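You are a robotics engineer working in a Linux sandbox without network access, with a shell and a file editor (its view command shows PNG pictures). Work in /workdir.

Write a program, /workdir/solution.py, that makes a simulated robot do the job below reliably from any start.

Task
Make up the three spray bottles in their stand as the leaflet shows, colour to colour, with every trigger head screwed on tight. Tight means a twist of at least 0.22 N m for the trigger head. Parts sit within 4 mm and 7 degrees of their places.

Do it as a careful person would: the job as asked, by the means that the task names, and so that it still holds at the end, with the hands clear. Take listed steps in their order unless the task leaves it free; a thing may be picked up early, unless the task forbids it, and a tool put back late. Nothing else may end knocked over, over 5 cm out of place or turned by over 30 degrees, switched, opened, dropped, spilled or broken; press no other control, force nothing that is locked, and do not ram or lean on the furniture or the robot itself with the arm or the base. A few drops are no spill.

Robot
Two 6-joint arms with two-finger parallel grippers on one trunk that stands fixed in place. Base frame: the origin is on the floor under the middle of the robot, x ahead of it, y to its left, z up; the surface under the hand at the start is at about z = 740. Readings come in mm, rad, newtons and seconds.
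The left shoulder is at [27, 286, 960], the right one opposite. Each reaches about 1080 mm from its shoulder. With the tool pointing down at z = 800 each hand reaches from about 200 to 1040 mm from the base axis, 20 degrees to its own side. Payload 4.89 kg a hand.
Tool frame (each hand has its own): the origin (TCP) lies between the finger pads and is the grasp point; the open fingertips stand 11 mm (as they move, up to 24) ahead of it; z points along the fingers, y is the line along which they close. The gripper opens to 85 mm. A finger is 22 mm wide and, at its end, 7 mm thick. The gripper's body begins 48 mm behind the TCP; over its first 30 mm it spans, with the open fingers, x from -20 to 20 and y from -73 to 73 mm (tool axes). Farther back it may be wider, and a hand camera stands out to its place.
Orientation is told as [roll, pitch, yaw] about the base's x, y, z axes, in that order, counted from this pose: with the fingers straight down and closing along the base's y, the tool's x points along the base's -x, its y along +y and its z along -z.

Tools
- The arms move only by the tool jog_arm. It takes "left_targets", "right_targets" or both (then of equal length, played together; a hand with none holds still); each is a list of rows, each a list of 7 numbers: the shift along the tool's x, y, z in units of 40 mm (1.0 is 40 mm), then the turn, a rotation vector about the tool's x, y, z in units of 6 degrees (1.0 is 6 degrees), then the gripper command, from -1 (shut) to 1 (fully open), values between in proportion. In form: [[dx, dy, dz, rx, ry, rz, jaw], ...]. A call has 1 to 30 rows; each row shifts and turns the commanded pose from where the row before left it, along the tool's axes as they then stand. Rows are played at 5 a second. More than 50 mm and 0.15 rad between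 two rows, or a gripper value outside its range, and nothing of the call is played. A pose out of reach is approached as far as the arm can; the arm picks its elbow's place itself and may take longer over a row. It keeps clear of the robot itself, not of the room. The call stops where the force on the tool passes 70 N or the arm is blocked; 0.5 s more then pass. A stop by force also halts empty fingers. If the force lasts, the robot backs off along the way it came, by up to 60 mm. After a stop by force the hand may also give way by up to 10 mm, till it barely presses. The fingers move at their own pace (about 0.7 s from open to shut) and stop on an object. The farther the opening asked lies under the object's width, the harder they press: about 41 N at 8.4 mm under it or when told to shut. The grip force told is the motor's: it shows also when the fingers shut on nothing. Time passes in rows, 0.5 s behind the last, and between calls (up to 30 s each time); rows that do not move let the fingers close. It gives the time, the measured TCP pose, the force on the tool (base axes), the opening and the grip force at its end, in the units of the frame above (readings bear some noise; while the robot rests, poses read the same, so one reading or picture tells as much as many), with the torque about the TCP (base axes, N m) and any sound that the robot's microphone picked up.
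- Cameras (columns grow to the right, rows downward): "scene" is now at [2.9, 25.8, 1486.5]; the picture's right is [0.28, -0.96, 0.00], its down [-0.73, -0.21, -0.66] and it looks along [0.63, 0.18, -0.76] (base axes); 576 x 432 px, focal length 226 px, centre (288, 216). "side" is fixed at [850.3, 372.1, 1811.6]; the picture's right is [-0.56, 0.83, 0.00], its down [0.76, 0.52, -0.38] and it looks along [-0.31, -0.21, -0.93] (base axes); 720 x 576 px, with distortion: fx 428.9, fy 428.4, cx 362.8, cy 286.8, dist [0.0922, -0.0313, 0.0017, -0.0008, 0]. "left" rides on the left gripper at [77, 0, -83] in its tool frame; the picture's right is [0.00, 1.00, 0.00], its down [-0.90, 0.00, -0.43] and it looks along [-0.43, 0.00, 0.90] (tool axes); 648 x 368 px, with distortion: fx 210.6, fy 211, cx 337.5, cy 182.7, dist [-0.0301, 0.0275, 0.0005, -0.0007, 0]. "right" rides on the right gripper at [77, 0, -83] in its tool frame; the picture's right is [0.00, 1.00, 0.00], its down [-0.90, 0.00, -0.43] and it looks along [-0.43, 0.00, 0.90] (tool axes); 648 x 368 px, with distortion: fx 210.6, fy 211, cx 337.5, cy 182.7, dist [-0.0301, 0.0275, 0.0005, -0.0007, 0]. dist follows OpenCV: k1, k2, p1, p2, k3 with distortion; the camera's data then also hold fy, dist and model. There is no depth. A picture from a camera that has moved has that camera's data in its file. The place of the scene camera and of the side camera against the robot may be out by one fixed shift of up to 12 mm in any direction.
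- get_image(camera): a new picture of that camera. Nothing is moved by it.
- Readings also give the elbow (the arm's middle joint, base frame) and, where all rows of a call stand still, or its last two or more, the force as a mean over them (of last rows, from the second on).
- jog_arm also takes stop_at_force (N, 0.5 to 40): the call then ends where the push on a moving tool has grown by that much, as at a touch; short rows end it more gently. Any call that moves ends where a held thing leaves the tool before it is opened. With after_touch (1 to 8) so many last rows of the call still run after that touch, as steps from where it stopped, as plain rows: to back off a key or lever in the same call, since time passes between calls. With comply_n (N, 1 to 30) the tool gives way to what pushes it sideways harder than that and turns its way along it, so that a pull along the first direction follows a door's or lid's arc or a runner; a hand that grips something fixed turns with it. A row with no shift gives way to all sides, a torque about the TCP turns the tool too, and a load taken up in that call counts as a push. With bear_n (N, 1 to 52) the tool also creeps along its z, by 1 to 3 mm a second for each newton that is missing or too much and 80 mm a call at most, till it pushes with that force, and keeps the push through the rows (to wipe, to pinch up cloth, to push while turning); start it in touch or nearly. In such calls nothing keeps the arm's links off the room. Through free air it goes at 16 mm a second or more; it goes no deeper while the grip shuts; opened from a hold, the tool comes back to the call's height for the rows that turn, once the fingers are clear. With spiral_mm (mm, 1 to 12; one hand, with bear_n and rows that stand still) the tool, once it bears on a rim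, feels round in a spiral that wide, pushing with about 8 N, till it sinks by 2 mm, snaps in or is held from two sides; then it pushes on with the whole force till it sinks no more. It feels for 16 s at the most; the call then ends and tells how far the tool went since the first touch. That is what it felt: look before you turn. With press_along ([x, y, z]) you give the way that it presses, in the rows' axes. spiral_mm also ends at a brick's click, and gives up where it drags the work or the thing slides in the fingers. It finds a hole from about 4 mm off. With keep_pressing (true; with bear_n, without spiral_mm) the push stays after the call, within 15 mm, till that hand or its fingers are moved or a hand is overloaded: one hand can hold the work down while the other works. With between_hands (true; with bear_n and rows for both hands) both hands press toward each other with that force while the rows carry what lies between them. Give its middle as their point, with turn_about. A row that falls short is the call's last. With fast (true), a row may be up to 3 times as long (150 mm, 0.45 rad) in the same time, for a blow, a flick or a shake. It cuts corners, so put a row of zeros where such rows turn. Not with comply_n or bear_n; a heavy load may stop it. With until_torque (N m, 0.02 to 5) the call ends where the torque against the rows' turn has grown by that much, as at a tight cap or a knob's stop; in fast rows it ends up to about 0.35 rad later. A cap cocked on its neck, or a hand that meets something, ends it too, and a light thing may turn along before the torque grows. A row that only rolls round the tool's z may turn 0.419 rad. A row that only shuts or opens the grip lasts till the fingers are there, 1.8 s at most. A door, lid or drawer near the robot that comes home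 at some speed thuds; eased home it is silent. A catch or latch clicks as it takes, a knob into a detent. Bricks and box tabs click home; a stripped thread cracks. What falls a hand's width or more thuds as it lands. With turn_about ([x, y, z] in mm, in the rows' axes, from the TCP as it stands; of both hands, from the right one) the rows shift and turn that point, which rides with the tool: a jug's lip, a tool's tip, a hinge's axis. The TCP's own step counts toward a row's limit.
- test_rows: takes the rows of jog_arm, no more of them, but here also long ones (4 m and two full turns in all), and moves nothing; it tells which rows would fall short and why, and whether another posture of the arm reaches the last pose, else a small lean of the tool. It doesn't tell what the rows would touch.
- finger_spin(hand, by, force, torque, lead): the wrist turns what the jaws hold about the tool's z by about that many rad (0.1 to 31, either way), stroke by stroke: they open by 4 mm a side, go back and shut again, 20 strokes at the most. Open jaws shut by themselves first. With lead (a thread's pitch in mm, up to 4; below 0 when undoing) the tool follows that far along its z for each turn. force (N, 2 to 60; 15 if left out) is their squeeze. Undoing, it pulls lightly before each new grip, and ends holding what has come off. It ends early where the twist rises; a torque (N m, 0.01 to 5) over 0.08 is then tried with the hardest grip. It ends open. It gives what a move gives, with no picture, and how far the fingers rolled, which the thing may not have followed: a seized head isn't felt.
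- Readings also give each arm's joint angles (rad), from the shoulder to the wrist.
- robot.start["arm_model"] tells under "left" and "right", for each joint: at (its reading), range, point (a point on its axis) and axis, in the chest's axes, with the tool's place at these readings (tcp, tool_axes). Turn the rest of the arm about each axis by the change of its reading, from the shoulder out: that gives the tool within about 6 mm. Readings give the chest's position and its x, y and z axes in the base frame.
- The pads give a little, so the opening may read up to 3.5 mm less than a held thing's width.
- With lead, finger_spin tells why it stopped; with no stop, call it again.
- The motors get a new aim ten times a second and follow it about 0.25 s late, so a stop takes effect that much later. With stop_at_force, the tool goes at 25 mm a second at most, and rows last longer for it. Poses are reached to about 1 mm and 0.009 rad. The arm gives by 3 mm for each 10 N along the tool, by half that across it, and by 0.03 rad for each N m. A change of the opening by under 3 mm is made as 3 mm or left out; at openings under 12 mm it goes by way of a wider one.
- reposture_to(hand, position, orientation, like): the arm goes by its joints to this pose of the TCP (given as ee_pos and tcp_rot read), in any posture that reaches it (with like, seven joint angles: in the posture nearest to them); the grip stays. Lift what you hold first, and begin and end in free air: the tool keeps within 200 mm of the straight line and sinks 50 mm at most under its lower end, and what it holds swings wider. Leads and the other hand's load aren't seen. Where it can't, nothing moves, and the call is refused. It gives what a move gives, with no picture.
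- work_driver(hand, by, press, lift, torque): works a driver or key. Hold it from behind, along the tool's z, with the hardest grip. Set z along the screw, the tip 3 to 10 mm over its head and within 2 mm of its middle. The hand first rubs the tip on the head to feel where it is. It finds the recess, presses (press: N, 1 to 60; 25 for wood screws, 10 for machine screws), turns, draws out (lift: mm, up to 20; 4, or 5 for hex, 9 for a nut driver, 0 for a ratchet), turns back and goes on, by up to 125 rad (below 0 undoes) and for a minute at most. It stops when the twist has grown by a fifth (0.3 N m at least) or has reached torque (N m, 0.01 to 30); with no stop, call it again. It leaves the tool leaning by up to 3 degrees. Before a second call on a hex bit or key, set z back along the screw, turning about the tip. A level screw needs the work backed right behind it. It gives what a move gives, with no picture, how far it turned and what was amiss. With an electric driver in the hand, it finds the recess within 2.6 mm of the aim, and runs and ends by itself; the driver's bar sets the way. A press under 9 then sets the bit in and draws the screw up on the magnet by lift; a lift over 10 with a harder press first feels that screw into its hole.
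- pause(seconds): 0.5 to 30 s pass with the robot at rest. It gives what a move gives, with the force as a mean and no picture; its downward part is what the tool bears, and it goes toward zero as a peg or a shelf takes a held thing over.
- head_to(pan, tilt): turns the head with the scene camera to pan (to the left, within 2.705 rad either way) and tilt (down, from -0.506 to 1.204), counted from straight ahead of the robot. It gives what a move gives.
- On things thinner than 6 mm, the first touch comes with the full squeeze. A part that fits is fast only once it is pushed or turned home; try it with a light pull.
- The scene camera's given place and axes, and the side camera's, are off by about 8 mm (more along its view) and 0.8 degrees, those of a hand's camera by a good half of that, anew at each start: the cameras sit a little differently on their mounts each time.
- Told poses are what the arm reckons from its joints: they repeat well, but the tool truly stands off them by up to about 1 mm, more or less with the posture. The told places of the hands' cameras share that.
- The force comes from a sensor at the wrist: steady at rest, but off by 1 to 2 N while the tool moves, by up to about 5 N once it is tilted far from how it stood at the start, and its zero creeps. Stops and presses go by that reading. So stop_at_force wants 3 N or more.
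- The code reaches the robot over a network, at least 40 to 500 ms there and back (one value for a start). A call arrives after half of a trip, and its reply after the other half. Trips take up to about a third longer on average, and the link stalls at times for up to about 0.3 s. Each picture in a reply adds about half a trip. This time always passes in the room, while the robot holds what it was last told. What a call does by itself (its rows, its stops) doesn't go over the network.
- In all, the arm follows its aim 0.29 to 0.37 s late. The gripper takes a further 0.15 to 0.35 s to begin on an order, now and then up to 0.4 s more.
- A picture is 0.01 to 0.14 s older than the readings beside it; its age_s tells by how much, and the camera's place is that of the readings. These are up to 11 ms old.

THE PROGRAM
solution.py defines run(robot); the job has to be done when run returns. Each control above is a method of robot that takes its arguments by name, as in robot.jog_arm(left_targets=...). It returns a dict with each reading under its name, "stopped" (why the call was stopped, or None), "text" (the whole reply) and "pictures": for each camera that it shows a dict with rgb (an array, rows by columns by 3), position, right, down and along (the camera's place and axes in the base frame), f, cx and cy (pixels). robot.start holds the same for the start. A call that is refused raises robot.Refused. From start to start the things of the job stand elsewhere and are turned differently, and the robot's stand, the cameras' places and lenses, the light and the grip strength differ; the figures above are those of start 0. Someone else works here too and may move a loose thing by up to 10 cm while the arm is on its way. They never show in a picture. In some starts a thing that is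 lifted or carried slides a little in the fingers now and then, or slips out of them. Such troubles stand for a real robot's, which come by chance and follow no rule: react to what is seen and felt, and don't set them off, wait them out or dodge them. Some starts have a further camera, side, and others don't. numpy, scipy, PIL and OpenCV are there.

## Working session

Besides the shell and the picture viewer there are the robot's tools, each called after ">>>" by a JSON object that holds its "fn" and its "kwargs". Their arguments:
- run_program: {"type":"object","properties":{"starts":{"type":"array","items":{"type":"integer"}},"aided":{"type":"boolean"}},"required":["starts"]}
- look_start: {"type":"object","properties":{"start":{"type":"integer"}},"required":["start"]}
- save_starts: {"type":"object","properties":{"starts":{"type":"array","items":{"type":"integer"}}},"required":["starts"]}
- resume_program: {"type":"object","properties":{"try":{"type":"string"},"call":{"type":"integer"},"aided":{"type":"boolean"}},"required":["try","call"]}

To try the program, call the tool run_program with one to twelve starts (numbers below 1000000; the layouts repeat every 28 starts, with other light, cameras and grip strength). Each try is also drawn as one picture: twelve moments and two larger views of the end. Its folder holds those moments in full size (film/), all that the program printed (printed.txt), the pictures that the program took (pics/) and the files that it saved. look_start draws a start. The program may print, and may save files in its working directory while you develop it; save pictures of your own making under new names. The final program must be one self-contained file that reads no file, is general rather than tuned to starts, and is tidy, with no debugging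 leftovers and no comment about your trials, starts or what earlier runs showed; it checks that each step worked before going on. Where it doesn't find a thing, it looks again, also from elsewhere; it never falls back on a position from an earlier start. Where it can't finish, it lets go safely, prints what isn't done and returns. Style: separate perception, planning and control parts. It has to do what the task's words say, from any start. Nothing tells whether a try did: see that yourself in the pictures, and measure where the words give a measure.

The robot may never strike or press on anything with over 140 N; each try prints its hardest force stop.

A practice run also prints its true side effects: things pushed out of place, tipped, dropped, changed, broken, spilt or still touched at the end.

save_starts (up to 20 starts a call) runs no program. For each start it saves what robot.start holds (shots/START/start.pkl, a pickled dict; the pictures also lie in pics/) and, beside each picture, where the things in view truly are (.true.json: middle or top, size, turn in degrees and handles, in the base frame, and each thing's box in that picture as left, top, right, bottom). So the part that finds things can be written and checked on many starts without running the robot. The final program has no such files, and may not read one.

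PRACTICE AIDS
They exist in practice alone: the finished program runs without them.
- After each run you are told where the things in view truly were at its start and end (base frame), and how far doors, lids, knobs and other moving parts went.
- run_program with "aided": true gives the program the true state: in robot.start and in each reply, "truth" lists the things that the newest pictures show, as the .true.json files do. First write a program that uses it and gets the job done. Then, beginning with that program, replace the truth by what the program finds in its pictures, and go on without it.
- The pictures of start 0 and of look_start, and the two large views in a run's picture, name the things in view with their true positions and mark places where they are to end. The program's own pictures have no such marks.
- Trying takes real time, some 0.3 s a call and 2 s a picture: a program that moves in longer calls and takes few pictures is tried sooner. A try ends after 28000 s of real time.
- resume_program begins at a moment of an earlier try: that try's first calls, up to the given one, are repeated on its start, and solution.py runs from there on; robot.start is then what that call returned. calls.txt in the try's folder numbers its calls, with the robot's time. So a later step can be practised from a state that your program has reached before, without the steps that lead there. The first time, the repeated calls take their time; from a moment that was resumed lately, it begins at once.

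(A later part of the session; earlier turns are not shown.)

View /workdir/dev/m.png

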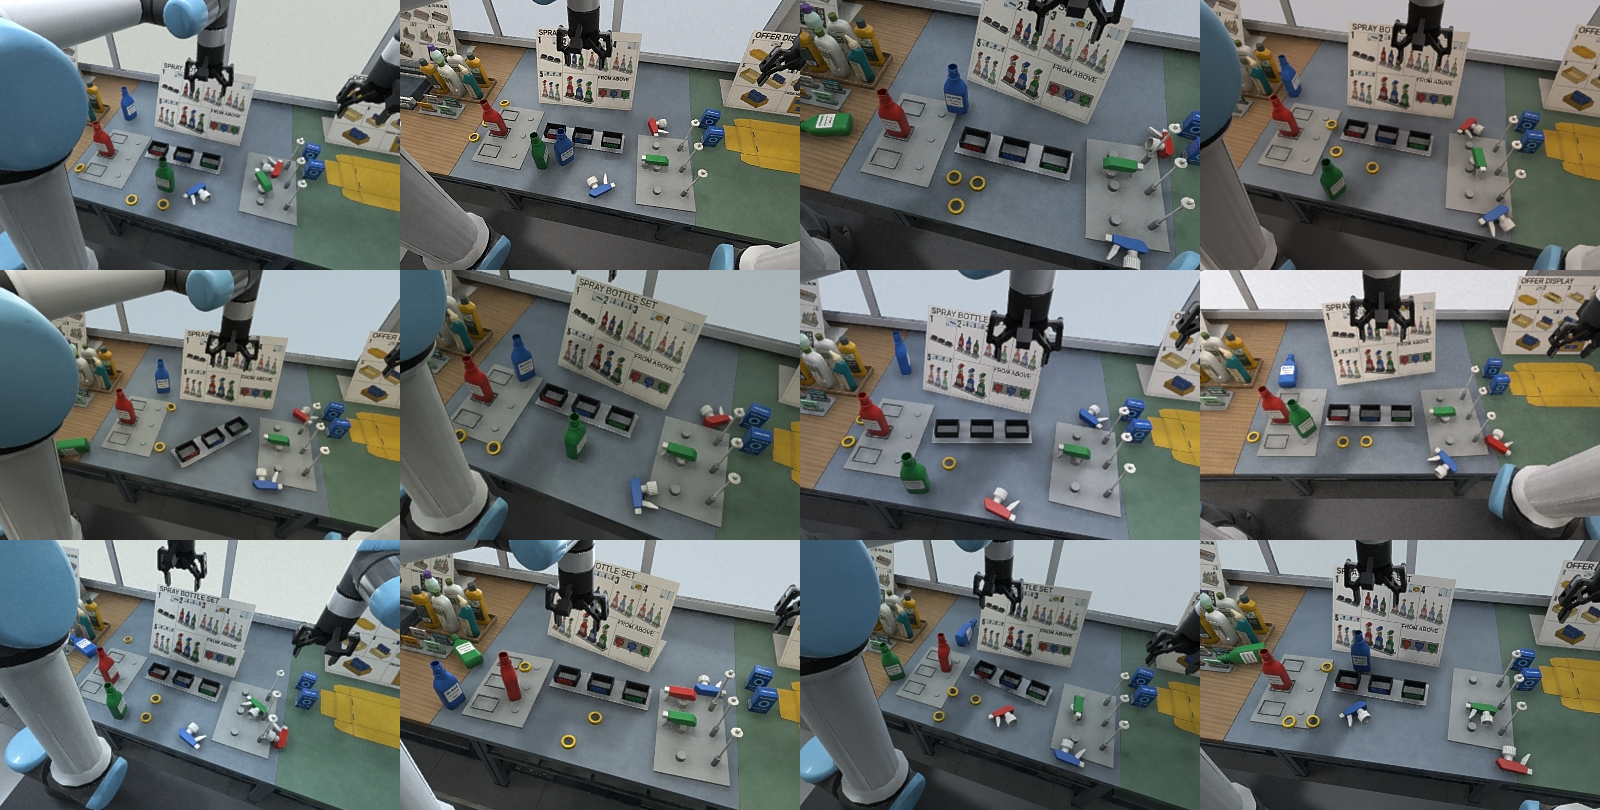

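```bash
cd /workdir; cat > dev/lay.py <<'E'
import json,glob,pickle
for s in range(28):
    T={}
    for f in glob.glob(f'shots/{s}/pics/*.true.json'):
        for t in json.load(open(f))['things']:
            T[(t['name'],tuple(t.get('centre',t.get('top',[0,0,0]))))]=t
    d=pickle.load(open(f'shots/{s}/start.pkl','rb'))
    print('==',s,len(d['pictures']),d['left_ee_pos'],d['right_ee_pos'],d['head pan, tilt'])
    line=''
    last=None
    for k in sorted(T):
        t=T[k]
        if 'cistern' in t['name']: continue
        if 'size' not in t: print('   ??',{a:b for a,b in t.items() if a!='box'}); continue
        n=t['name'].split()[0]
        if n=='dip' and last=='dip' and t['tilt']==0: line+=' (%d,%d)'%tuple(t['centre'][:2]); continue
        line+=(' | ' if n!=last else ' ')+(n if n!=last else '')+'(%d,%d,%d y%d t%d)'%(*t['centre'],t['yaw'],t['tilt'])
        last=n
    print(line)
E
python3 dev/lay.py > dev/lay.txt; cat dev/lay.txt
```

```text
== 0 4 [608.1, 145.8, 1089.2] [567.2, -264.7, 1114.4] [0.283, 0.855]
 | bottle(604,227,763 y-91 t0) | counter(446,251,826 y86 t0) | dip(475,-194,835 y-90 t0) (571,-194) (666,-195) | glass(796,571,826 y160 t0) | spray(849,214,873 y-92 t0) | trigger(439,121,757 y55 t94) (541,-97,782 y125 t0) (646,-136,765 y-99 t94) | warning(355,353,745 y157 t0) (369,234,745 y-174 t0) (428,620,751 y154 t15) | washroom(535,555,834 y-90 t0)
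== 1 4 [540.4, 150.0, 1083.3] [581.0, -380.2, 1067.3] [0.22, 0.986]
   ?? {'name': 'yellow display tray left inner wall', 'centre': [655.0, -431.0, 741.0], 'handles': [[655.0, -412.0, 741.0]], 'moves': 'turns', 'axis': [1.0, 0.0, 0.0], 'pivot': [655.0, -457.0, 741.0], 'now': 0.0, 'shut_open': [90.0, 0.0]}
 | bottle(522,159,763 y-89 t0) | counter(386,285,826 y7 t0) | dip(357,-233,835 y-86 t0) (452,-226) (546,-220) | glass(417,205,826 y141 t0) | trigger(330,57,757 y-140 t94) (445,-120,782 y-176 t0) (638,-134,757 y89 t94) | warning(439,600,745 y-95 t0) (523,582,745 y128 t0) (643,554,751 y-137 t14) | washroom(485,505,834 y-90 t0)
== 2 4 [474.5, 0.1, 1139.9] [398.9, -439.9, 1114.2] [0.237, 1.037]
 | bottle(448,60,763 y-92 t0) | counter(390,633,762 y-162 t90) | dip(322,-315,835 y-86 t0) (417,-307) (511,-300) | glass(564,263,834 y-89 t0) | spray(746,49,873 y-102 t0) | trigger(412,-248,764 y-86 t0) (240,-249,760 y-176 t85) (451,-223,782 y3 t0) (583,-337,762 y-83 t105) | warning(255,171,745 y74 t0) (331,135,745 y170 t0) (332,201,745 y168 t0) | washroom(435,405,834 y-90 t0)
== 3 4 [555.3, 71.7, 1072.5] [623.2, -493.4, 1075.6] [0.23, 0.963]
   ?? {'name': 'yellow display tray left outer wall', 'centre': [655.0, -490.0, 741.0], 'moves': 'turns', 'axis': [1.0, 0.0, 0.0], 'pivot': [655.0, -517.0, 741.0], 'now': 0.0, 'shut_open': [90.0, 0.0]}
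   ?? {'name': 'yellow display tray left wall top', 'centre': [655.0, -460.0, 741.0], 'moves': 'turns', 'axis': [1.0, 0.0, 0.0], 'pivot': [655.0, -464.0, 741.0], 'now': 0.0, 'shut_open': [90.0, 0.0]}
 | bottle(540,154,763 y-90 t0) | counter(300,264,826 y-27 t0) | dip(381,-236,835 y-87 t0) (476,-231) (571,-227) | glass(695,586,826 y-176 t0) | trigger(307,-230,759 y-177 t84) (484,-160,782 y-75 t0) (644,-140,757 y41 t94) | warning(407,174,745 y-94 t0) (442,314,745 y-135 t0) (551,369,753 y150 t0) | washroom(485,505,834 y-90 t0)
== 4 4 [559.9, 25.0, 1076.1] [643.4, -475.8, 1064.4] [0.234, 0.895]
   ?? {'name': 'yellow display tray left inner wall', 'centre': [705.0, -531.0, 741.0], 'handles': [[705.0, -513.0, 741.0]], 'moves': 'turns', 'axis': [1.0, 0.0, 0.0], 'pivot': [705.0, -557.0, 741.0], 'now': 0.0, 'shut_open': [90.0, 0.0]}
 | bottle(511,39,763 y-46 t0) | counter(338,576,772 y17 t91) | dip(440,-300,835 y-90 t0) (535,-300) (630,-300) | glass(758,318,826 y113 t0) | trigger(385,-169,762 y-169 t105) (535,-194,782 y180 t0) (729,-328,759 y46 t90) | warning(438,235,745 y169 t0) (631,469,751 y32 t15) (651,250,751 y-178 t15) | washroom(535,405,834 y-90 t0)
== 5 4 [613.0, 246.1, 1137.0] [478.6, -291.1, 1136.6] [0.37, 0.983]
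 | bottle(509,220,763 y-92 t0) | counter(364,195,826 y172 t0) | dip(343,-193,835 y-89 t0) (438,-190) (533,-188) | glass(571,471,834 y-32 t0) | spray(734,173,873 y-98 t0) | trigger(295,-31,762 y115 t105) (436,-84,782 y-179 t0) (633,-171,757 y-29 t87) | warning(271,606,750 y-78 t13) (276,538,751 y-93 t15) (278,421,751 y-162 t15) | washroom(435,555,834 y-90 t0)
== 6 4 [473.6, 23.0, 1118.5] [585.8, -372.0, 1121.6] [0.173, 0.909]
   ?? {'name': 'yellow display tray left inner wall', 'centre': [655.0, -481.0, 741.0], 'handles': [[655.0, -462.0, 741.0]], 'moves': 'turns', 'axis': [1.0, 0.0, 0.0], 'pivot': [655.0, -507.0, 741.0], 'now': 0.0, 'shut_open': [90.0, 0.0]}
 | bottle(541,118,763 y100 t0) | counter(316,265,826 y-79 t0) | dip(379,-272,835 y-94 t0) (474,-279) (569,-286) | glass(808,482,826 y-159 t0) | trigger(301,19,757 y163 t94) (482,-173,782 y176 t0) (673,-258,757 y116 t94) | warning(407,197,745 y175 t0) (429,538,745 y104 t0) (525,536,745 y-43 t0) | washroom(485,455,834 y-90 t0)
== 7 4 [474.1, 18.4, 1110.2] [490.4, -486.6, 1043.9] [0.007, 1.004]
   ?? {'name': 'yellow display tray left front ear', 'centre': [561.0, -589.0, 741.0], 'handles': [[565.0, -563.0, 741.0]], 'moves': 'turns', 'axis': [1.0, 0.0, 0.0], 'pivot': [559.0, -620.0, 741.0], 'now': 0.0, 'shut_open': [90.0, 0.0]}
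 | bottle(484,70,763 y-91 t0) | counter(418,294,834 y138 t0) | dip(377,-303,835 y-87 t0) (473,-297) (567,-291) | glass(710,421,762 y-83 t90) | trigger(286,-173,760 y-148 t89) (369,-387,757 y-103 t87) (466,-191,782 y-177 t0) | warning(373,162,745 y-42 t0) (376,81,745 y-28 t0) (394,484,745 y-159 t0) | washroom(470,396,834 y-90 t0)
== 8 4 [619.5, 271.5, 1129.6] [539.5, -153.1, 1038.2] [0.36, 0.951]
 | bottle(549,249,763 y-93 t0) | counter(326,426,826 y10 t0) | dip(390,-100,835 y-90 t0) (485,-100) (580,-100) | glass(587,787,765 y162 t88) | trigger(485,-40,764 y-90 t0) (326,128,757 y159 t94) (429,-152,762 y-93 t105) (511,-53,765 y-29 t94) | warning(338,321,745 y86 t0) (430,324,745 y147 t0) (714,613,745 y-135 t0) | washroom(458,542,834 y-180 t0)
== 9 4 [569.8, 211.3, 1042.9] [637.5, -278.4, 1086.3] [0.278, 0.892]
 | bottle(641,158,763 y-91 t0) | counter(665,674,762 y146 t90) | dip(465,-207,835 y-86 t0) (560,-200) (655,-193) | glass(455,585,826 y-17 t0) | trigger(556,-140,764 y-86 t0) (553,-94,782 y-176 t0) (647,-87,782 y-176 t0) (742,-183,760 y4 t86) | warning(419,195,745 y174 t0) (522,144,745 y-92 t0) (654,432,753 y8 t0) | washroom(535,419,834 y-141 t0)
== 10 4 [602.6, 219.9, 1063.2] [534.5, -262.9, 1040.3] [0.337, 0.942]
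 | bottle(590,151,763 y-99 t0) | counter(474,606,826 y-48 t0) | dip(415,-213,835 y-91 t0) (510,-214) (605,-215) | glass(816,429,772 y-97 t91) | trigger(511,-154,764 y-91 t0) (360,-114,762 y176 t105) (421,126,757 y48 t94) (522,-110,782 y-86 t0) | warning(352,352,745 y47 t0) (466,253,745 y-140 t0) (469,351,751 y51 t16) | washroom(584,429,834 y-166 t0)
== 11 4 [547.6, 116.5, 1085.9] [523.9, -359.7, 1102.0] [0.154, 0.963]
 | bottle(525,111,763 y-93 t0) | counter(584,640,772 y-154 t91) | dip(406,-287,835 y-93 t0) (501,-292) (596,-298) | glass(616,195,826 y91 t0) | spray(767,116,873 y-94 t0) | trigger(318,-314,760 y174 t101) (402,170,757 y45 t94) (460,-226,765 y0 t94) | warning(347,377,753 y106 t0) (360,304,752 y163 t18) (587,322,753 y-164 t0) | washroom(485,455,834 y-90 t0)
== 12 4 [625.3, 178.9, 1040.2] [521.7, -205.5, 1090.1] [0.318, 0.965]
 | bottle(509,214,763 y-93 t0) | counter(663,578,826 y18 t0) | dip(301,-151,835 y-91 t0) (396,-153) (491,-154) | glass(696,515,762 y126 t90) | spray(745,158,873 y-107 t0) | trigger(265,42,758 y63 t84) (438,-30,765 y-149 t94) (513,-52,782 y1 t0) | warning(278,546,752 y99 t17) (329,402,751 y129 t16) (359,205,745 y-106 t0) | washroom(435,555,834 y-90 t0)
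== 13 4 [548.9, 113.8, 1119.2] [559.9, -417.2, 1057.0] [0.18, 1.005]
   ?? {'name': 'yellow display tray left inner wall', 'centre': [605.0, -431.0, 741.0], 'handles': [[605.0, -413.0, 741.0]], 'moves': 'turns', 'axis': [1.0, 0.0, 0.0], 'pivot': [605.0, -457.0, 741.0], 'now': 0.0, 'shut_open': [90.0, 0.0]}
 | bottle(448,158,763 y-90 t0) | counter(310,223,826 y117 t0) | dip(335,-211,835 y-87 t0) (430,-205) (525,-200) | glass(627,519,826 y78 t0) | trigger(272,-125,762 y28 t91) (351,-293,757 y93 t94) (424,-99,782 y-177 t0) | warning(313,566,750 y156 t12) (325,33,745 y113 t0) (552,352,750 y-32 t11) | washroom(422,505,834 y-84 t0)
== 14 4 [552.4, 95.9, 1085.8] [471.1, -486.9, 1040.1] [0.131, 0.902]
   ?? {'name': 'yellow display tray left front ear', 'centre': [611.0, -589.0, 741.0], 'handles': [[615.0, -563.0, 741.0]], 'moves': 'turns', 'axis': [1.0, 0.0, 0.0], 'pivot': [609.0, -620.0, 741.0], 'now': 0.0, 'shut_open': [90.0, 0.0]}
 | bottle(601,51,763 y-91 t0) | counter(823,459,826 y105 t0) | dip(400,-319,835 y-90 t0) (495,-319) (590,-319) | glass(577,506,826 y-10 t0) | spray(796,28,873 y-93 t0) | trigger(338,-127,758 y95 t90) (411,25,757 y48 t94) (495,-212,782 y-180 t0) | warning(386,435,753 y-105 t0) (419,178,745 y141 t0) (688,311,753 y80 t21) | washroom(535,405,834 y-90 t0)
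== 15 4 [520.1, 210.0, 1061.0] [603.0, -262.6, 1114.7] [0.281, 0.995]
 | bottle(461,180,763 y21 t0) | counter(449,348,826 y-140 t0) | dip(377,-143,835 y-94 t0) (472,-149) (567,-155) | glass(596,425,834 y37 t0) | spray(777,241,873 y-98 t0) | trigger(283,-162,760 y-125 t89) (479,-43,782 y176 t0) (644,-98,762 y-25 t105) | warning(359,488,753 y-56 t0) (636,653,745 y-11 t0) (685,516,745 y-125 t0) | washroom(485,555,834 y-90 t0)
== 16 4 [548.6, 114.4, 1139.3] [505.2, -362.4, 1066.8] [0.129, 0.958]
 | bottle(550,102,763 y-89 t0) | counter(659,271,826 y107 t0) | dip(396,-247,835 y-93 t0) (491,-251) (586,-256) | glass(379,237,826 y-62 t0) | trigger(494,-192,764 y-93 t0) (342,-329,757 y-102 t90) (496,-145,782 y177 t0) (531,-305,762 y-93 t90) | warning(456,280,745 y-69 t0) (596,555,745 y-130 t0) (690,407,752 y102 t19) | washroom(535,455,834 y-90 t0)
== 17 4 [543.6, 136.3, 1083.9] [633.0, -373.8, 1089.7] [0.286, 0.901]
   ?? {'name': 'yellow display tray left front ear', 'centre': [611.0, -439.0, 741.0], 'handles': [[615.0, -413.0, 741.0]], 'moves': 'turns', 'axis': [1.0, 0.0, 0.0], 'pivot': [609.0, -470.0, 741.0], 'now': 0.0, 'shut_open': [90.0, 0.0]}
 | bottle(536,177,763 y-91 t0) | counter(366,399,834 y-160 t0) | dip(408,-181,835 y-91 t0) (503,-183) (598,-185) | glass(752,479,762 y84 t90) | trigger(413,-72,782 y-45 t0) (506,-76,782 y179 t0) (621,17,757 y25 t95) | warning(355,294,745 y172 t0) (391,209,745 y-132 t0) (472,635,745 y-112 t0) | washroom(515,524,834 y-91 t0)
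== 18 4 [556.0, 68.0, 1062.7] [507.3, -388.6, 1066.2] [0.25, 1.035]
 | bottle(484,121,763 y-97 t0) | counter(277,137,826 y51 t0) | dip(325,-249,835 y-91 t0) (420,-250) (515,-251) | glass(300,242,826 y144 t0) | spray(758,118,873 y-83 t0) | trigger(318,-98,764 y-22 t94) (400,-326,760 y-31 t89) (466,-202,765 y-180 t94) | warning(263,558,745 y-47 t0) (273,469,751 y-81 t14) (303,386,753 y23 t0) | washroom(435,455,834 y-90 t0)
== 19 4 [547.9, 118.7, 1049.5] [627.0, -504.5, 1076.1] [-0.002, 0.871]
   ?? {'name': 'yellow display tray left front ear', 'centre': [661.0, -589.0, 741.0], 'handles': [[665.0, -563.0, 741.0]], 'moves': 'turns', 'axis': [1.0, 0.0, 0.0], 'pivot': [659.0, -620.0, 741.0], 'now': 0.0, 'shut_open': [90.0, 0.0]}
 | bottle(615,67,763 y-91 t0) | counter(470,138,826 y-166 t0) | dip(490,-300,835 y-90 t0) (585,-300) (680,-300) | glass(845,321,826 y-99 t0) | trigger(574,-372,760 y-90 t86) (585,-193,782 y-180 t0) (665,-158,765 y-74 t94) | warning(425,284,751 y118 t15) (497,-14,745 y172 t0) (719,209,745 y97 t0) | washroom(585,405,834 y-90 t0)
== 20 4 [621.4, 286.9, 1136.9] [540.4, -148.2, 1038.2] [0.246, 0.904]
 | bottle(525,264,763 y-82 t0) | counter(496,784,762 y-178 t90) | dip(390,-100,835 y-90 t0) (485,-100) (580,-100) | glass(788,643,762 y-152 t90) | trigger(485,-40,764 y-90 t0) (387,118,757 y15 t94) (443,-166,761 y-101 t102) (485,6,782 y180 t0) | warning(342,332,745 y154 t0) (382,247,745 y-157 t0) (560,685,745 y177 t0) | washroom(479,602,834 y-91 t0)
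== 21 4 [546.0, 235.3, 1110.7] [517.3, -216.1, 1102.5] [0.438, 1.012]
 | bottle(498,197,763 y-95 t0) | counter(319,651,826 y113 t0) | dip(392,-153,835 y-90 t0) (487,-152) (582,-152) | glass(355,281,826 y122 t0) | spray(793,207,873 y-84 t0) | trigger(325,28,758 y100 t84) (335,141,757 y-40 t94) (529,-74,765 y19 t94) | warning(291,372,745 y-21 t0) (384,404,752 y-71 t18) (645,488,751 y-169 t15) | washroom(485,555,834 y-90 t0)
== 22 4 [553.9, 83.2, 1045.1] [567.8, -396.9, 1127.1] [0.084, 0.852]
 | bottle(583,105,763 y-88 t0) | counter(496,178,762 y17 t90) | dip(510,-293,835 y-87 t0) (605,-288) (700,-283) | glass(826,465,826 y88 t0) | spray(872,98,873 y-91 t0) | trigger(456,-171,762 y140 t90) (599,-182,782 y-177 t0) (795,-198,757 y3 t88) | warning(473,-23,745 y55 t0) (693,292,750 y31 t12) (732,462,751 y-78 t16) | washroom(574,448,834 y-87 t0)
== 23 4 [672.1, 296.7, 1055.1] [650.9, -327.0, 1091.2] [0.279, 0.852]
 | bottle(643,198,763 y-92 t0) | counter(494,343,826 y-80 t0) | dip(529,-192,835 y-88 t0) (624,-189) (719,-185) | glass(869,545,772 y84 t91) | spray(899,255,873 y-77 t0) | trigger(500,111,757 y121 t94) (620,-82,782 y-178 t0) (738,-125,764 y-22 t94) | warning(484,426,753 y-22 t0) (487,250,745 y111 t0) (703,424,753 y-76 t0) | washroom(584,556,834 y-92 t0)
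== 24 4 [540.0, 149.9, 1099.8] [522.4, -344.7, 1094.2] [0.316, 0.97]
 | bottle(460,210,763 y-90 t0) | counter(708,627,762 y-97 t90) | dip(346,-175,835 y-93 t0) (441,-180) (536,-185) | glass(653,451,826 y-111 t0) | spray(726,164,873 y-93 t0) | trigger(304,15,757 y-171 t94) (438,-126,765 y-72 t94) (574,-11,760 y94 t89) | warning(282,436,753 y6 t0) (336,290,745 y12 t0) (364,151,745 y-146 t0) | washroom(422,549,834 y-89 t0)
== 25 4 [587.8, 285.7, 1039.6] [536.9, -162.1, 1043.1] [0.304, 0.925]
 | bottle(631,265,763 y109 t0) | counter(466,302,826 y32 t0) | dip(466,-98,835 y-94 t0) (561,-105) (656,-112) | glass(834,612,762 y-100 t90) | spray(865,220,873 y-92 t0) | trigger(565,-46,764 y-94 t0) (393,-17,758 y176 t86) (471,193,757 y126 t94) (569,1,782 y176 t0) | warning(426,634,751 y147 t15) (522,707,745 y-72 t0) (662,680,750 y31 t11) | washroom(624,519,834 y-74 t0)
== 26 4 [560.3, 11.3, 1091.0] [368.4, -476.9, 1087.8] [0.073, 0.969]
   ?? {'name': 'yellow display tray left front ear', 'centre': [511.0, -589.0, 741.0], 'handles': [[515.0, -563.0, 741.0]], 'moves': 'turns', 'axis': [1.0, 0.0, 0.0], 'pivot': [509.0, -620.0, 741.0], 'now': 0.0, 'shut_open': [90.0, 0.0]}
 | bottle(415,70,763 y-110 t0) | counter(391,280,834 y-171 t0) | dip(314,-319,835 y-96 t0) (408,-328) (503,-337) | glass(758,318,826 y8 t0) | spray(736,43,873 y-87 t0) | trigger(242,-217,759 y-176 t92) (390,-248,782 y-166 t0) (517,-198,765 y84 t97) | warning(240,319,745 y-63 t0) (256,456,745 y157 t0) (665,318,745 y-140 t0) | washroom(435,405,834 y-90 t0)
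== 27 4 [535.1, 167.2, 1114.2] [575.0, -282.6, 1093.6] [0.438, 0.988]
   ?? {'name': 'yellow display tray left inner wall', 'centre': [605.0, -381.0, 741.0], 'handles': [[605.0, -363.0, 741.0]], 'moves': 'turns', 'axis': [1.0, 0.0, 0.0], 'pivot': [605.0, -407.0, 741.0], 'now': 0.0, 'shut_open': [90.0, 0.0]}
 | bottle(499,228,763 y-91 t0) | counter(400,726,762 y-149 t90) | dip(309,-173,835 y-96 t0) (403,-184) (498,-194) | glass(687,460,773 y-122 t91) | trigger(270,6,759 y84 t86) (438,-98,782 y-168 t0) (593,-166,760 y-31 t100) | warning(253,461,745 y-82 t0) (398,172,745 y-81 t0) (401,264,745 y66 t0) | washroom(435,555,834 y-90 t0)
```

```bash
cd /workdir; cat > dev/base.py <<'E'
import numpy as np
from scipy.spatial.transform import Rotation as Rot
DOWN = np.diag([-1.0, 1.0, -1.0])
def rpy_to_R(r): return Rot.from_euler('xyz', r).as_matrix() @ DOWN
def R_to_rpy(R): return Rot.from_matrix(R @ DOWN).as_euler('xyz')
def ori(yaw=0, pitch=0, roll=0): return rpy_to_R(np.radians([roll, pitch, yaw]))
class Arm:
    def __init__(s, robot, side):
        s.robot=robot; s.side=side; s.last=robot.start; s.jaw=1.0
    def pose(s):
        return np.array(s.last[s.side+'_ee_pos'],float), rpy_to_R(s.last[s.side+'_tcp_rot'])
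    def rows(s, way, jaw, step=40, turn=0.13):
        p,R=s.pose(); out=[]
        for p1,R1 in way:
            p1=np.array(p1,float)
            rv=Rot.from_matrix(R.T@R1).as_rotvec()
            n=int(max(1,np.ceil(np.linalg.norm(p1-p)/step),np.ceil(np.linalg.norm(rv)/turn)))
            d=(p1-p)/n
            for i in range(n):
                out.append(list(R.T@d/40)+list(rv/n/np.radians(6))+[jaw])
                R=R@Rot.from_rotvec(rv/n).as_matrix()
            p=p1
        return out
    def go(s,p,R=None,jaw=None,step=40,**kw):
        if R is None: R=s.pose()[1]
        if jaw is not None: s.jaw=jaw
        rows=s.rows([(p,R)],s.jaw,step)
        for i in range(0,len(rows),30):
            s.last=s.robot.jog_arm(**{s.side+'_targets':[[float(x) for x in r] for r in rows[i:i+30]]},**kw)
            if s.last['stopped']: print('stopped',s.last['stopped']); break
        return s.last
E
cat dev/base.py > solution.py; cat >> solution.py <<'E'
def run(robot):
    L=Arm(robot,'left'); R=Arm(robot,'right')
    r=L.go([700,214,1050],ori(0,-30)); print(r['text'], list(r['pictures']), r.keys())
    r=robot.get_image(camera='left'); print(r['text'], r.keys())
    L.go([740,300,950],ori(0,-35)); robot.get_image(camera='left')
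    L.go([740,130,950],ori(0,-35)); robot.get_image(camera='left')
    L.go([720,130,880],ori(0,-35)); robot.get_image(camera='left')
    L.go([720,300,880],ori(0,-35)); robot.get_image(camera='left')
    L.go([780,300,1020],ori(0,-35)); robot.get_image(camera='left')
    L.go([780,130,1020],ori(0,-35)); robot.get_image(camera='left')
    L.go([620,227,900],ori(0,0)); robot.get_image(camera='left')
    L.go([620,227,1000],ori(0,0))
    L.go([535,555,1000],ori(0,0)); robot.get_image(camera='left')
    L.go([440,121,1000],ori(0,0))
    L.go([440,121,840],ori(0,0)); robot.get_image(camera='left')
    L.go([440,221,1050],ori(0,0))
    R.last=L.last
    R.go([560,-160,980],ori(0,0)); robot.get_image(camera='right')
    R.go([545,-90,880],ori(0,0)); robot.get_image(camera='right')
E
```

```text
(no output)
```

>>> {"fn": "run_program", "kwargs": {"starts": [0], "aided": true}}

```text
start 0: the program ran to its end; ended at 30 s after 27 calls; force stops 0; side effects: none; picture: runs/003_start0/film.png
truly, at the start (base frame, mm): bottle stand middle [604.0, 227.0, 763.0], turned -91.0 degrees; washroom refill bottle middle [535.0, 555.0, 834.0], turned -90.0 degrees; warning collar middle [428.0, 620.0, 751.0], turned 154.0 degrees; dip tube middle [475.0, -194.0, 835.0], turned -90.0 degrees; glass refill bottle middle [796.0, 571.0, 826.0], turned 160.0 degrees; warning collar middle [369.0, 234.0, 745.0], turned -174.0 degrees; dip tube middle [571.0, -194.0, 835.0], turned -90.0 degrees; counter refill bottle middle [446.0, 251.0, 826.0], turned 86.0 degrees; warning collar middle [355.0, 353.0, 745.0], turned 157.0 degrees; dip tube middle [666.0, -195.0, 835.0], turned -90.0 degrees; trigger head middle [646.0, -136.0, 765.0], turned -99.0 degrees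; trigger head middle [439.0, 121.0, 757.0], turned 55.0 degrees; trigger head middle [541.0, -97.0, 782.0], turned 125.0 degrees; cistern block box middle [660.0, -285.0, 781.0], turned -86.0 degrees; spray leaflet middle [849.0, 214.0, 873.0], turned -92.0 degrees; cistern block box middle [750.0, -280.0, 781.0], turned -96.0 degrees
truly, at the end (base frame, mm): bottle stand middle [604.0, 227.0, 763.0], turned -91.0 degrees; washroom refill bottle middle [535.0, 555.0, 834.0], turned -90.0 degrees; warning collar middle [428.0, 620.0, 751.0], turned 154.0 degrees; dip tube middle [475.0, -194.0, 835.0], turned -90.0 degrees; glass refill bottle middle [796.0, 571.0, 826.0], turned 160.0 degrees; warning collar middle [369.0, 234.0, 745.0], turned -174.0 degrees; dip tube middle [571.0, -194.0, 835.0], turned -90.0 degrees; counter refill bottle middle [446.0, 251.0, 826.0], turned 86.0 degrees; warning collar middle [355.0, 353.0, 745.0], turned 157.0 degrees; dip tube middle [666.0, -195.0, 835.0], turned -90.0 degrees; trigger head middle [646.0, -136.0, 765.0], turned -99.0 degrees; trigger head middle [439.0, 121.0, 757.0], turned 55.0 degrees; trigger head middle [541.0, -97.0, 782.0], turned 125.0 degrees; trigger board middle [571.0, -134.0, 764.0], turned -90.0 degrees; cistern block box middle [660.0, -285.0, 781.0], turned -86.0 degrees; cistern block box middle [750.0, -280.0, 781.0], turned -96.0 degrees
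t: 1.9
left_ee_pos: [700.6, 214.2, 1049.8]
left_tcp_rot: [-0.002, -0.521, 0.0]
left_ft_force: [0.7, 0.2, -1.1]
left_ft_torque: [-0.04, 0.03, -0.01]
left_opening: 85.2
left_grasp_force: 0.2
left_joint angles: [0.134, 0.236, 0.0, 1.763, 2.517, 1.635, 0.115]
left_elbow: [156.9, 399.9, 1372.9]
right_ee_pos: [567.4, -264.5, 1114.4]
right_tcp_rot: [-0.002, 0.002, 0.001]
right_ft_force: [0.1, 0.2, 0.2]
right_ft_torque: [-0.03, 0.01, 0.01]
right_opening: 85.2
right_grasp_force: 0.0
right_joint angles: [0.044, 0.054, 0.0, 1.588, 1.639, 1.573, 0.04]
right_elbow: [83.0, -412.0, 1384.0]
left joints allow a turn about the tool's z of: [3.142, -2.793]
chest position: [-0.0, 0.2, 959.9]
chest axes: [[1.0, 0.0001, -0.0001], [-0.0001, 1.0, -0.0001], [0.0001, 0.0001, 1.0]]
head pan, tilt: [0.283, 0.855] [] dict_keys(['stopped', 'text', 't', 'left_ee_pos', 'left_tcp_rot', 'left_ft_force', 'left_ft_torque', 'left_opening', 'left_grasp_force', 'left_joint angles', 'left_elbow', 'right_ee_pos', 'right_tcp_rot', 'right_ft_force', 'right_ft_torque', 'right_opening', 'right_grasp_force', 'right_joint angles', 'right_elbow', "left joints allow a turn about the tool's z of", 'chest position', 'chest axes', 'head pan, tilt', 'truth', 'pictures'])
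taken dict_keys(['stopped', 'text', 'taken', 'truth', 'pictures'])
```

```bash
cd /workdir; ls runs/003_start0 runs/003_start0/pics; cat runs/003_start0/calls.txt | head -8; cat > dev/mont.py <<'E'
import cv2,numpy as np,sys
# usage: mont.py out cols scale [r] files...
out=sys.argv[1]; cols=int(sys.argv[2]); sc=float(sys.argv[3]); fs=sys.argv[4:]
rot=False
if fs[0]=='r': rot=True; fs=fs[1:]
ims=[]
for f in fs:
    i=cv2.imread(f)
    if rot: i=i[::-1,::-1].copy()
    i=cv2.resize(i,None,fx=sc,fy=sc,interpolation=cv2.INTER_CUBIC if sc>1 else cv2.INTER_AREA)
    cv2.putText(i,f.split('/')[-1][:-4],(3,12),0,0.45,(0,255,255),1)
    ims.append(i)
h=max(i.shape[0] for i in ims); w=max(i.shape[1] for i in ims)
rows=(len(ims)+cols-1)//cols
M=np.zeros((rows*h,cols*w,3),np.uint8)
for k,i in enumerate(ims): M[k//cols*h:k//cols*h+i.shape[0],k%cols*w:k%cols*w+i.shape[1]]=i
cv2.imwrite(out,M)
E
python3 dev/mont.py dev/m.png 2 1.25 r $(ls runs/003_start0/pics/*left.png | sed -n 2,7p)
```

```text
runs/003_start0:
calls.txt
film
film.png
pics
printed.txt
solution.py

runs/003_start0/pics:
000_left.json
000_left.png
000_right.json
000_right.png
000_scene.json
000_scene.png
000_side.json
000_side.png
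002_left.json
002_left.png
004_left.json
004_left.png
007_left.json
007_left.png
009_left.json
009_left.png
011_left.json
011_left.png
014_left.json
014_left.png
016_left.json
016_left.png
018_left.json
018_left.png
022_left.json
022_left.png
026_left.json
026_left.png
030_right.json
030_right.png
032_right.json
032_right.png
1 1.9 s jog_arm
2 2.0 s get_image
3 3.6 s jog_arm
4 3.8 s get_image
5 5.6 s jog_arm
6 5.8 s get_image
7 7.0 s jog_arm
8 7.2 s get_image
```

View /workdir/dev/m.png

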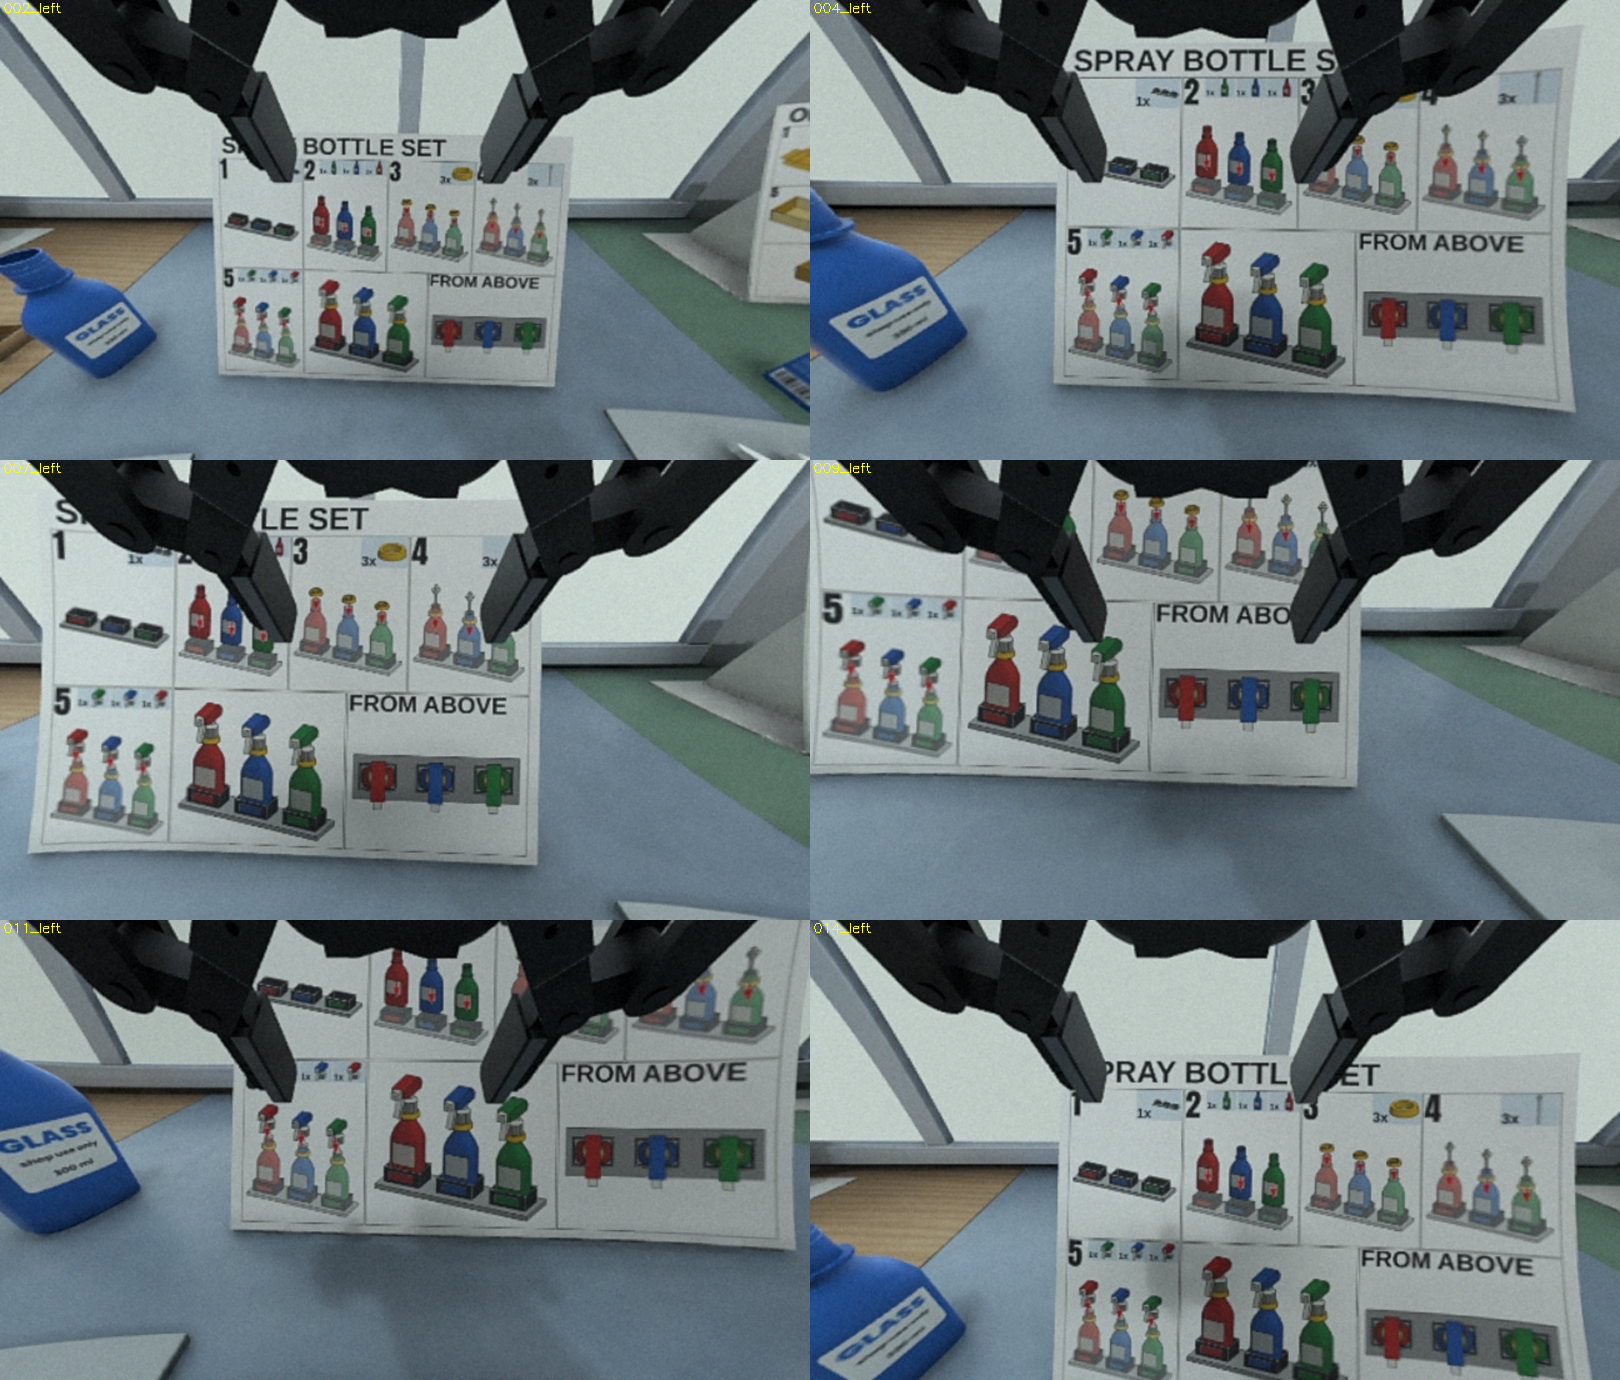

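```bash
cd /workdir; P=runs/003_start0/pics; python3 dev/mont.py dev/m.png 2 1.25 r $P/018_left.png $P/022_left.png $P/026_left.png $P/030_right.png $P/032_right.png
```

```text
(no output)
```

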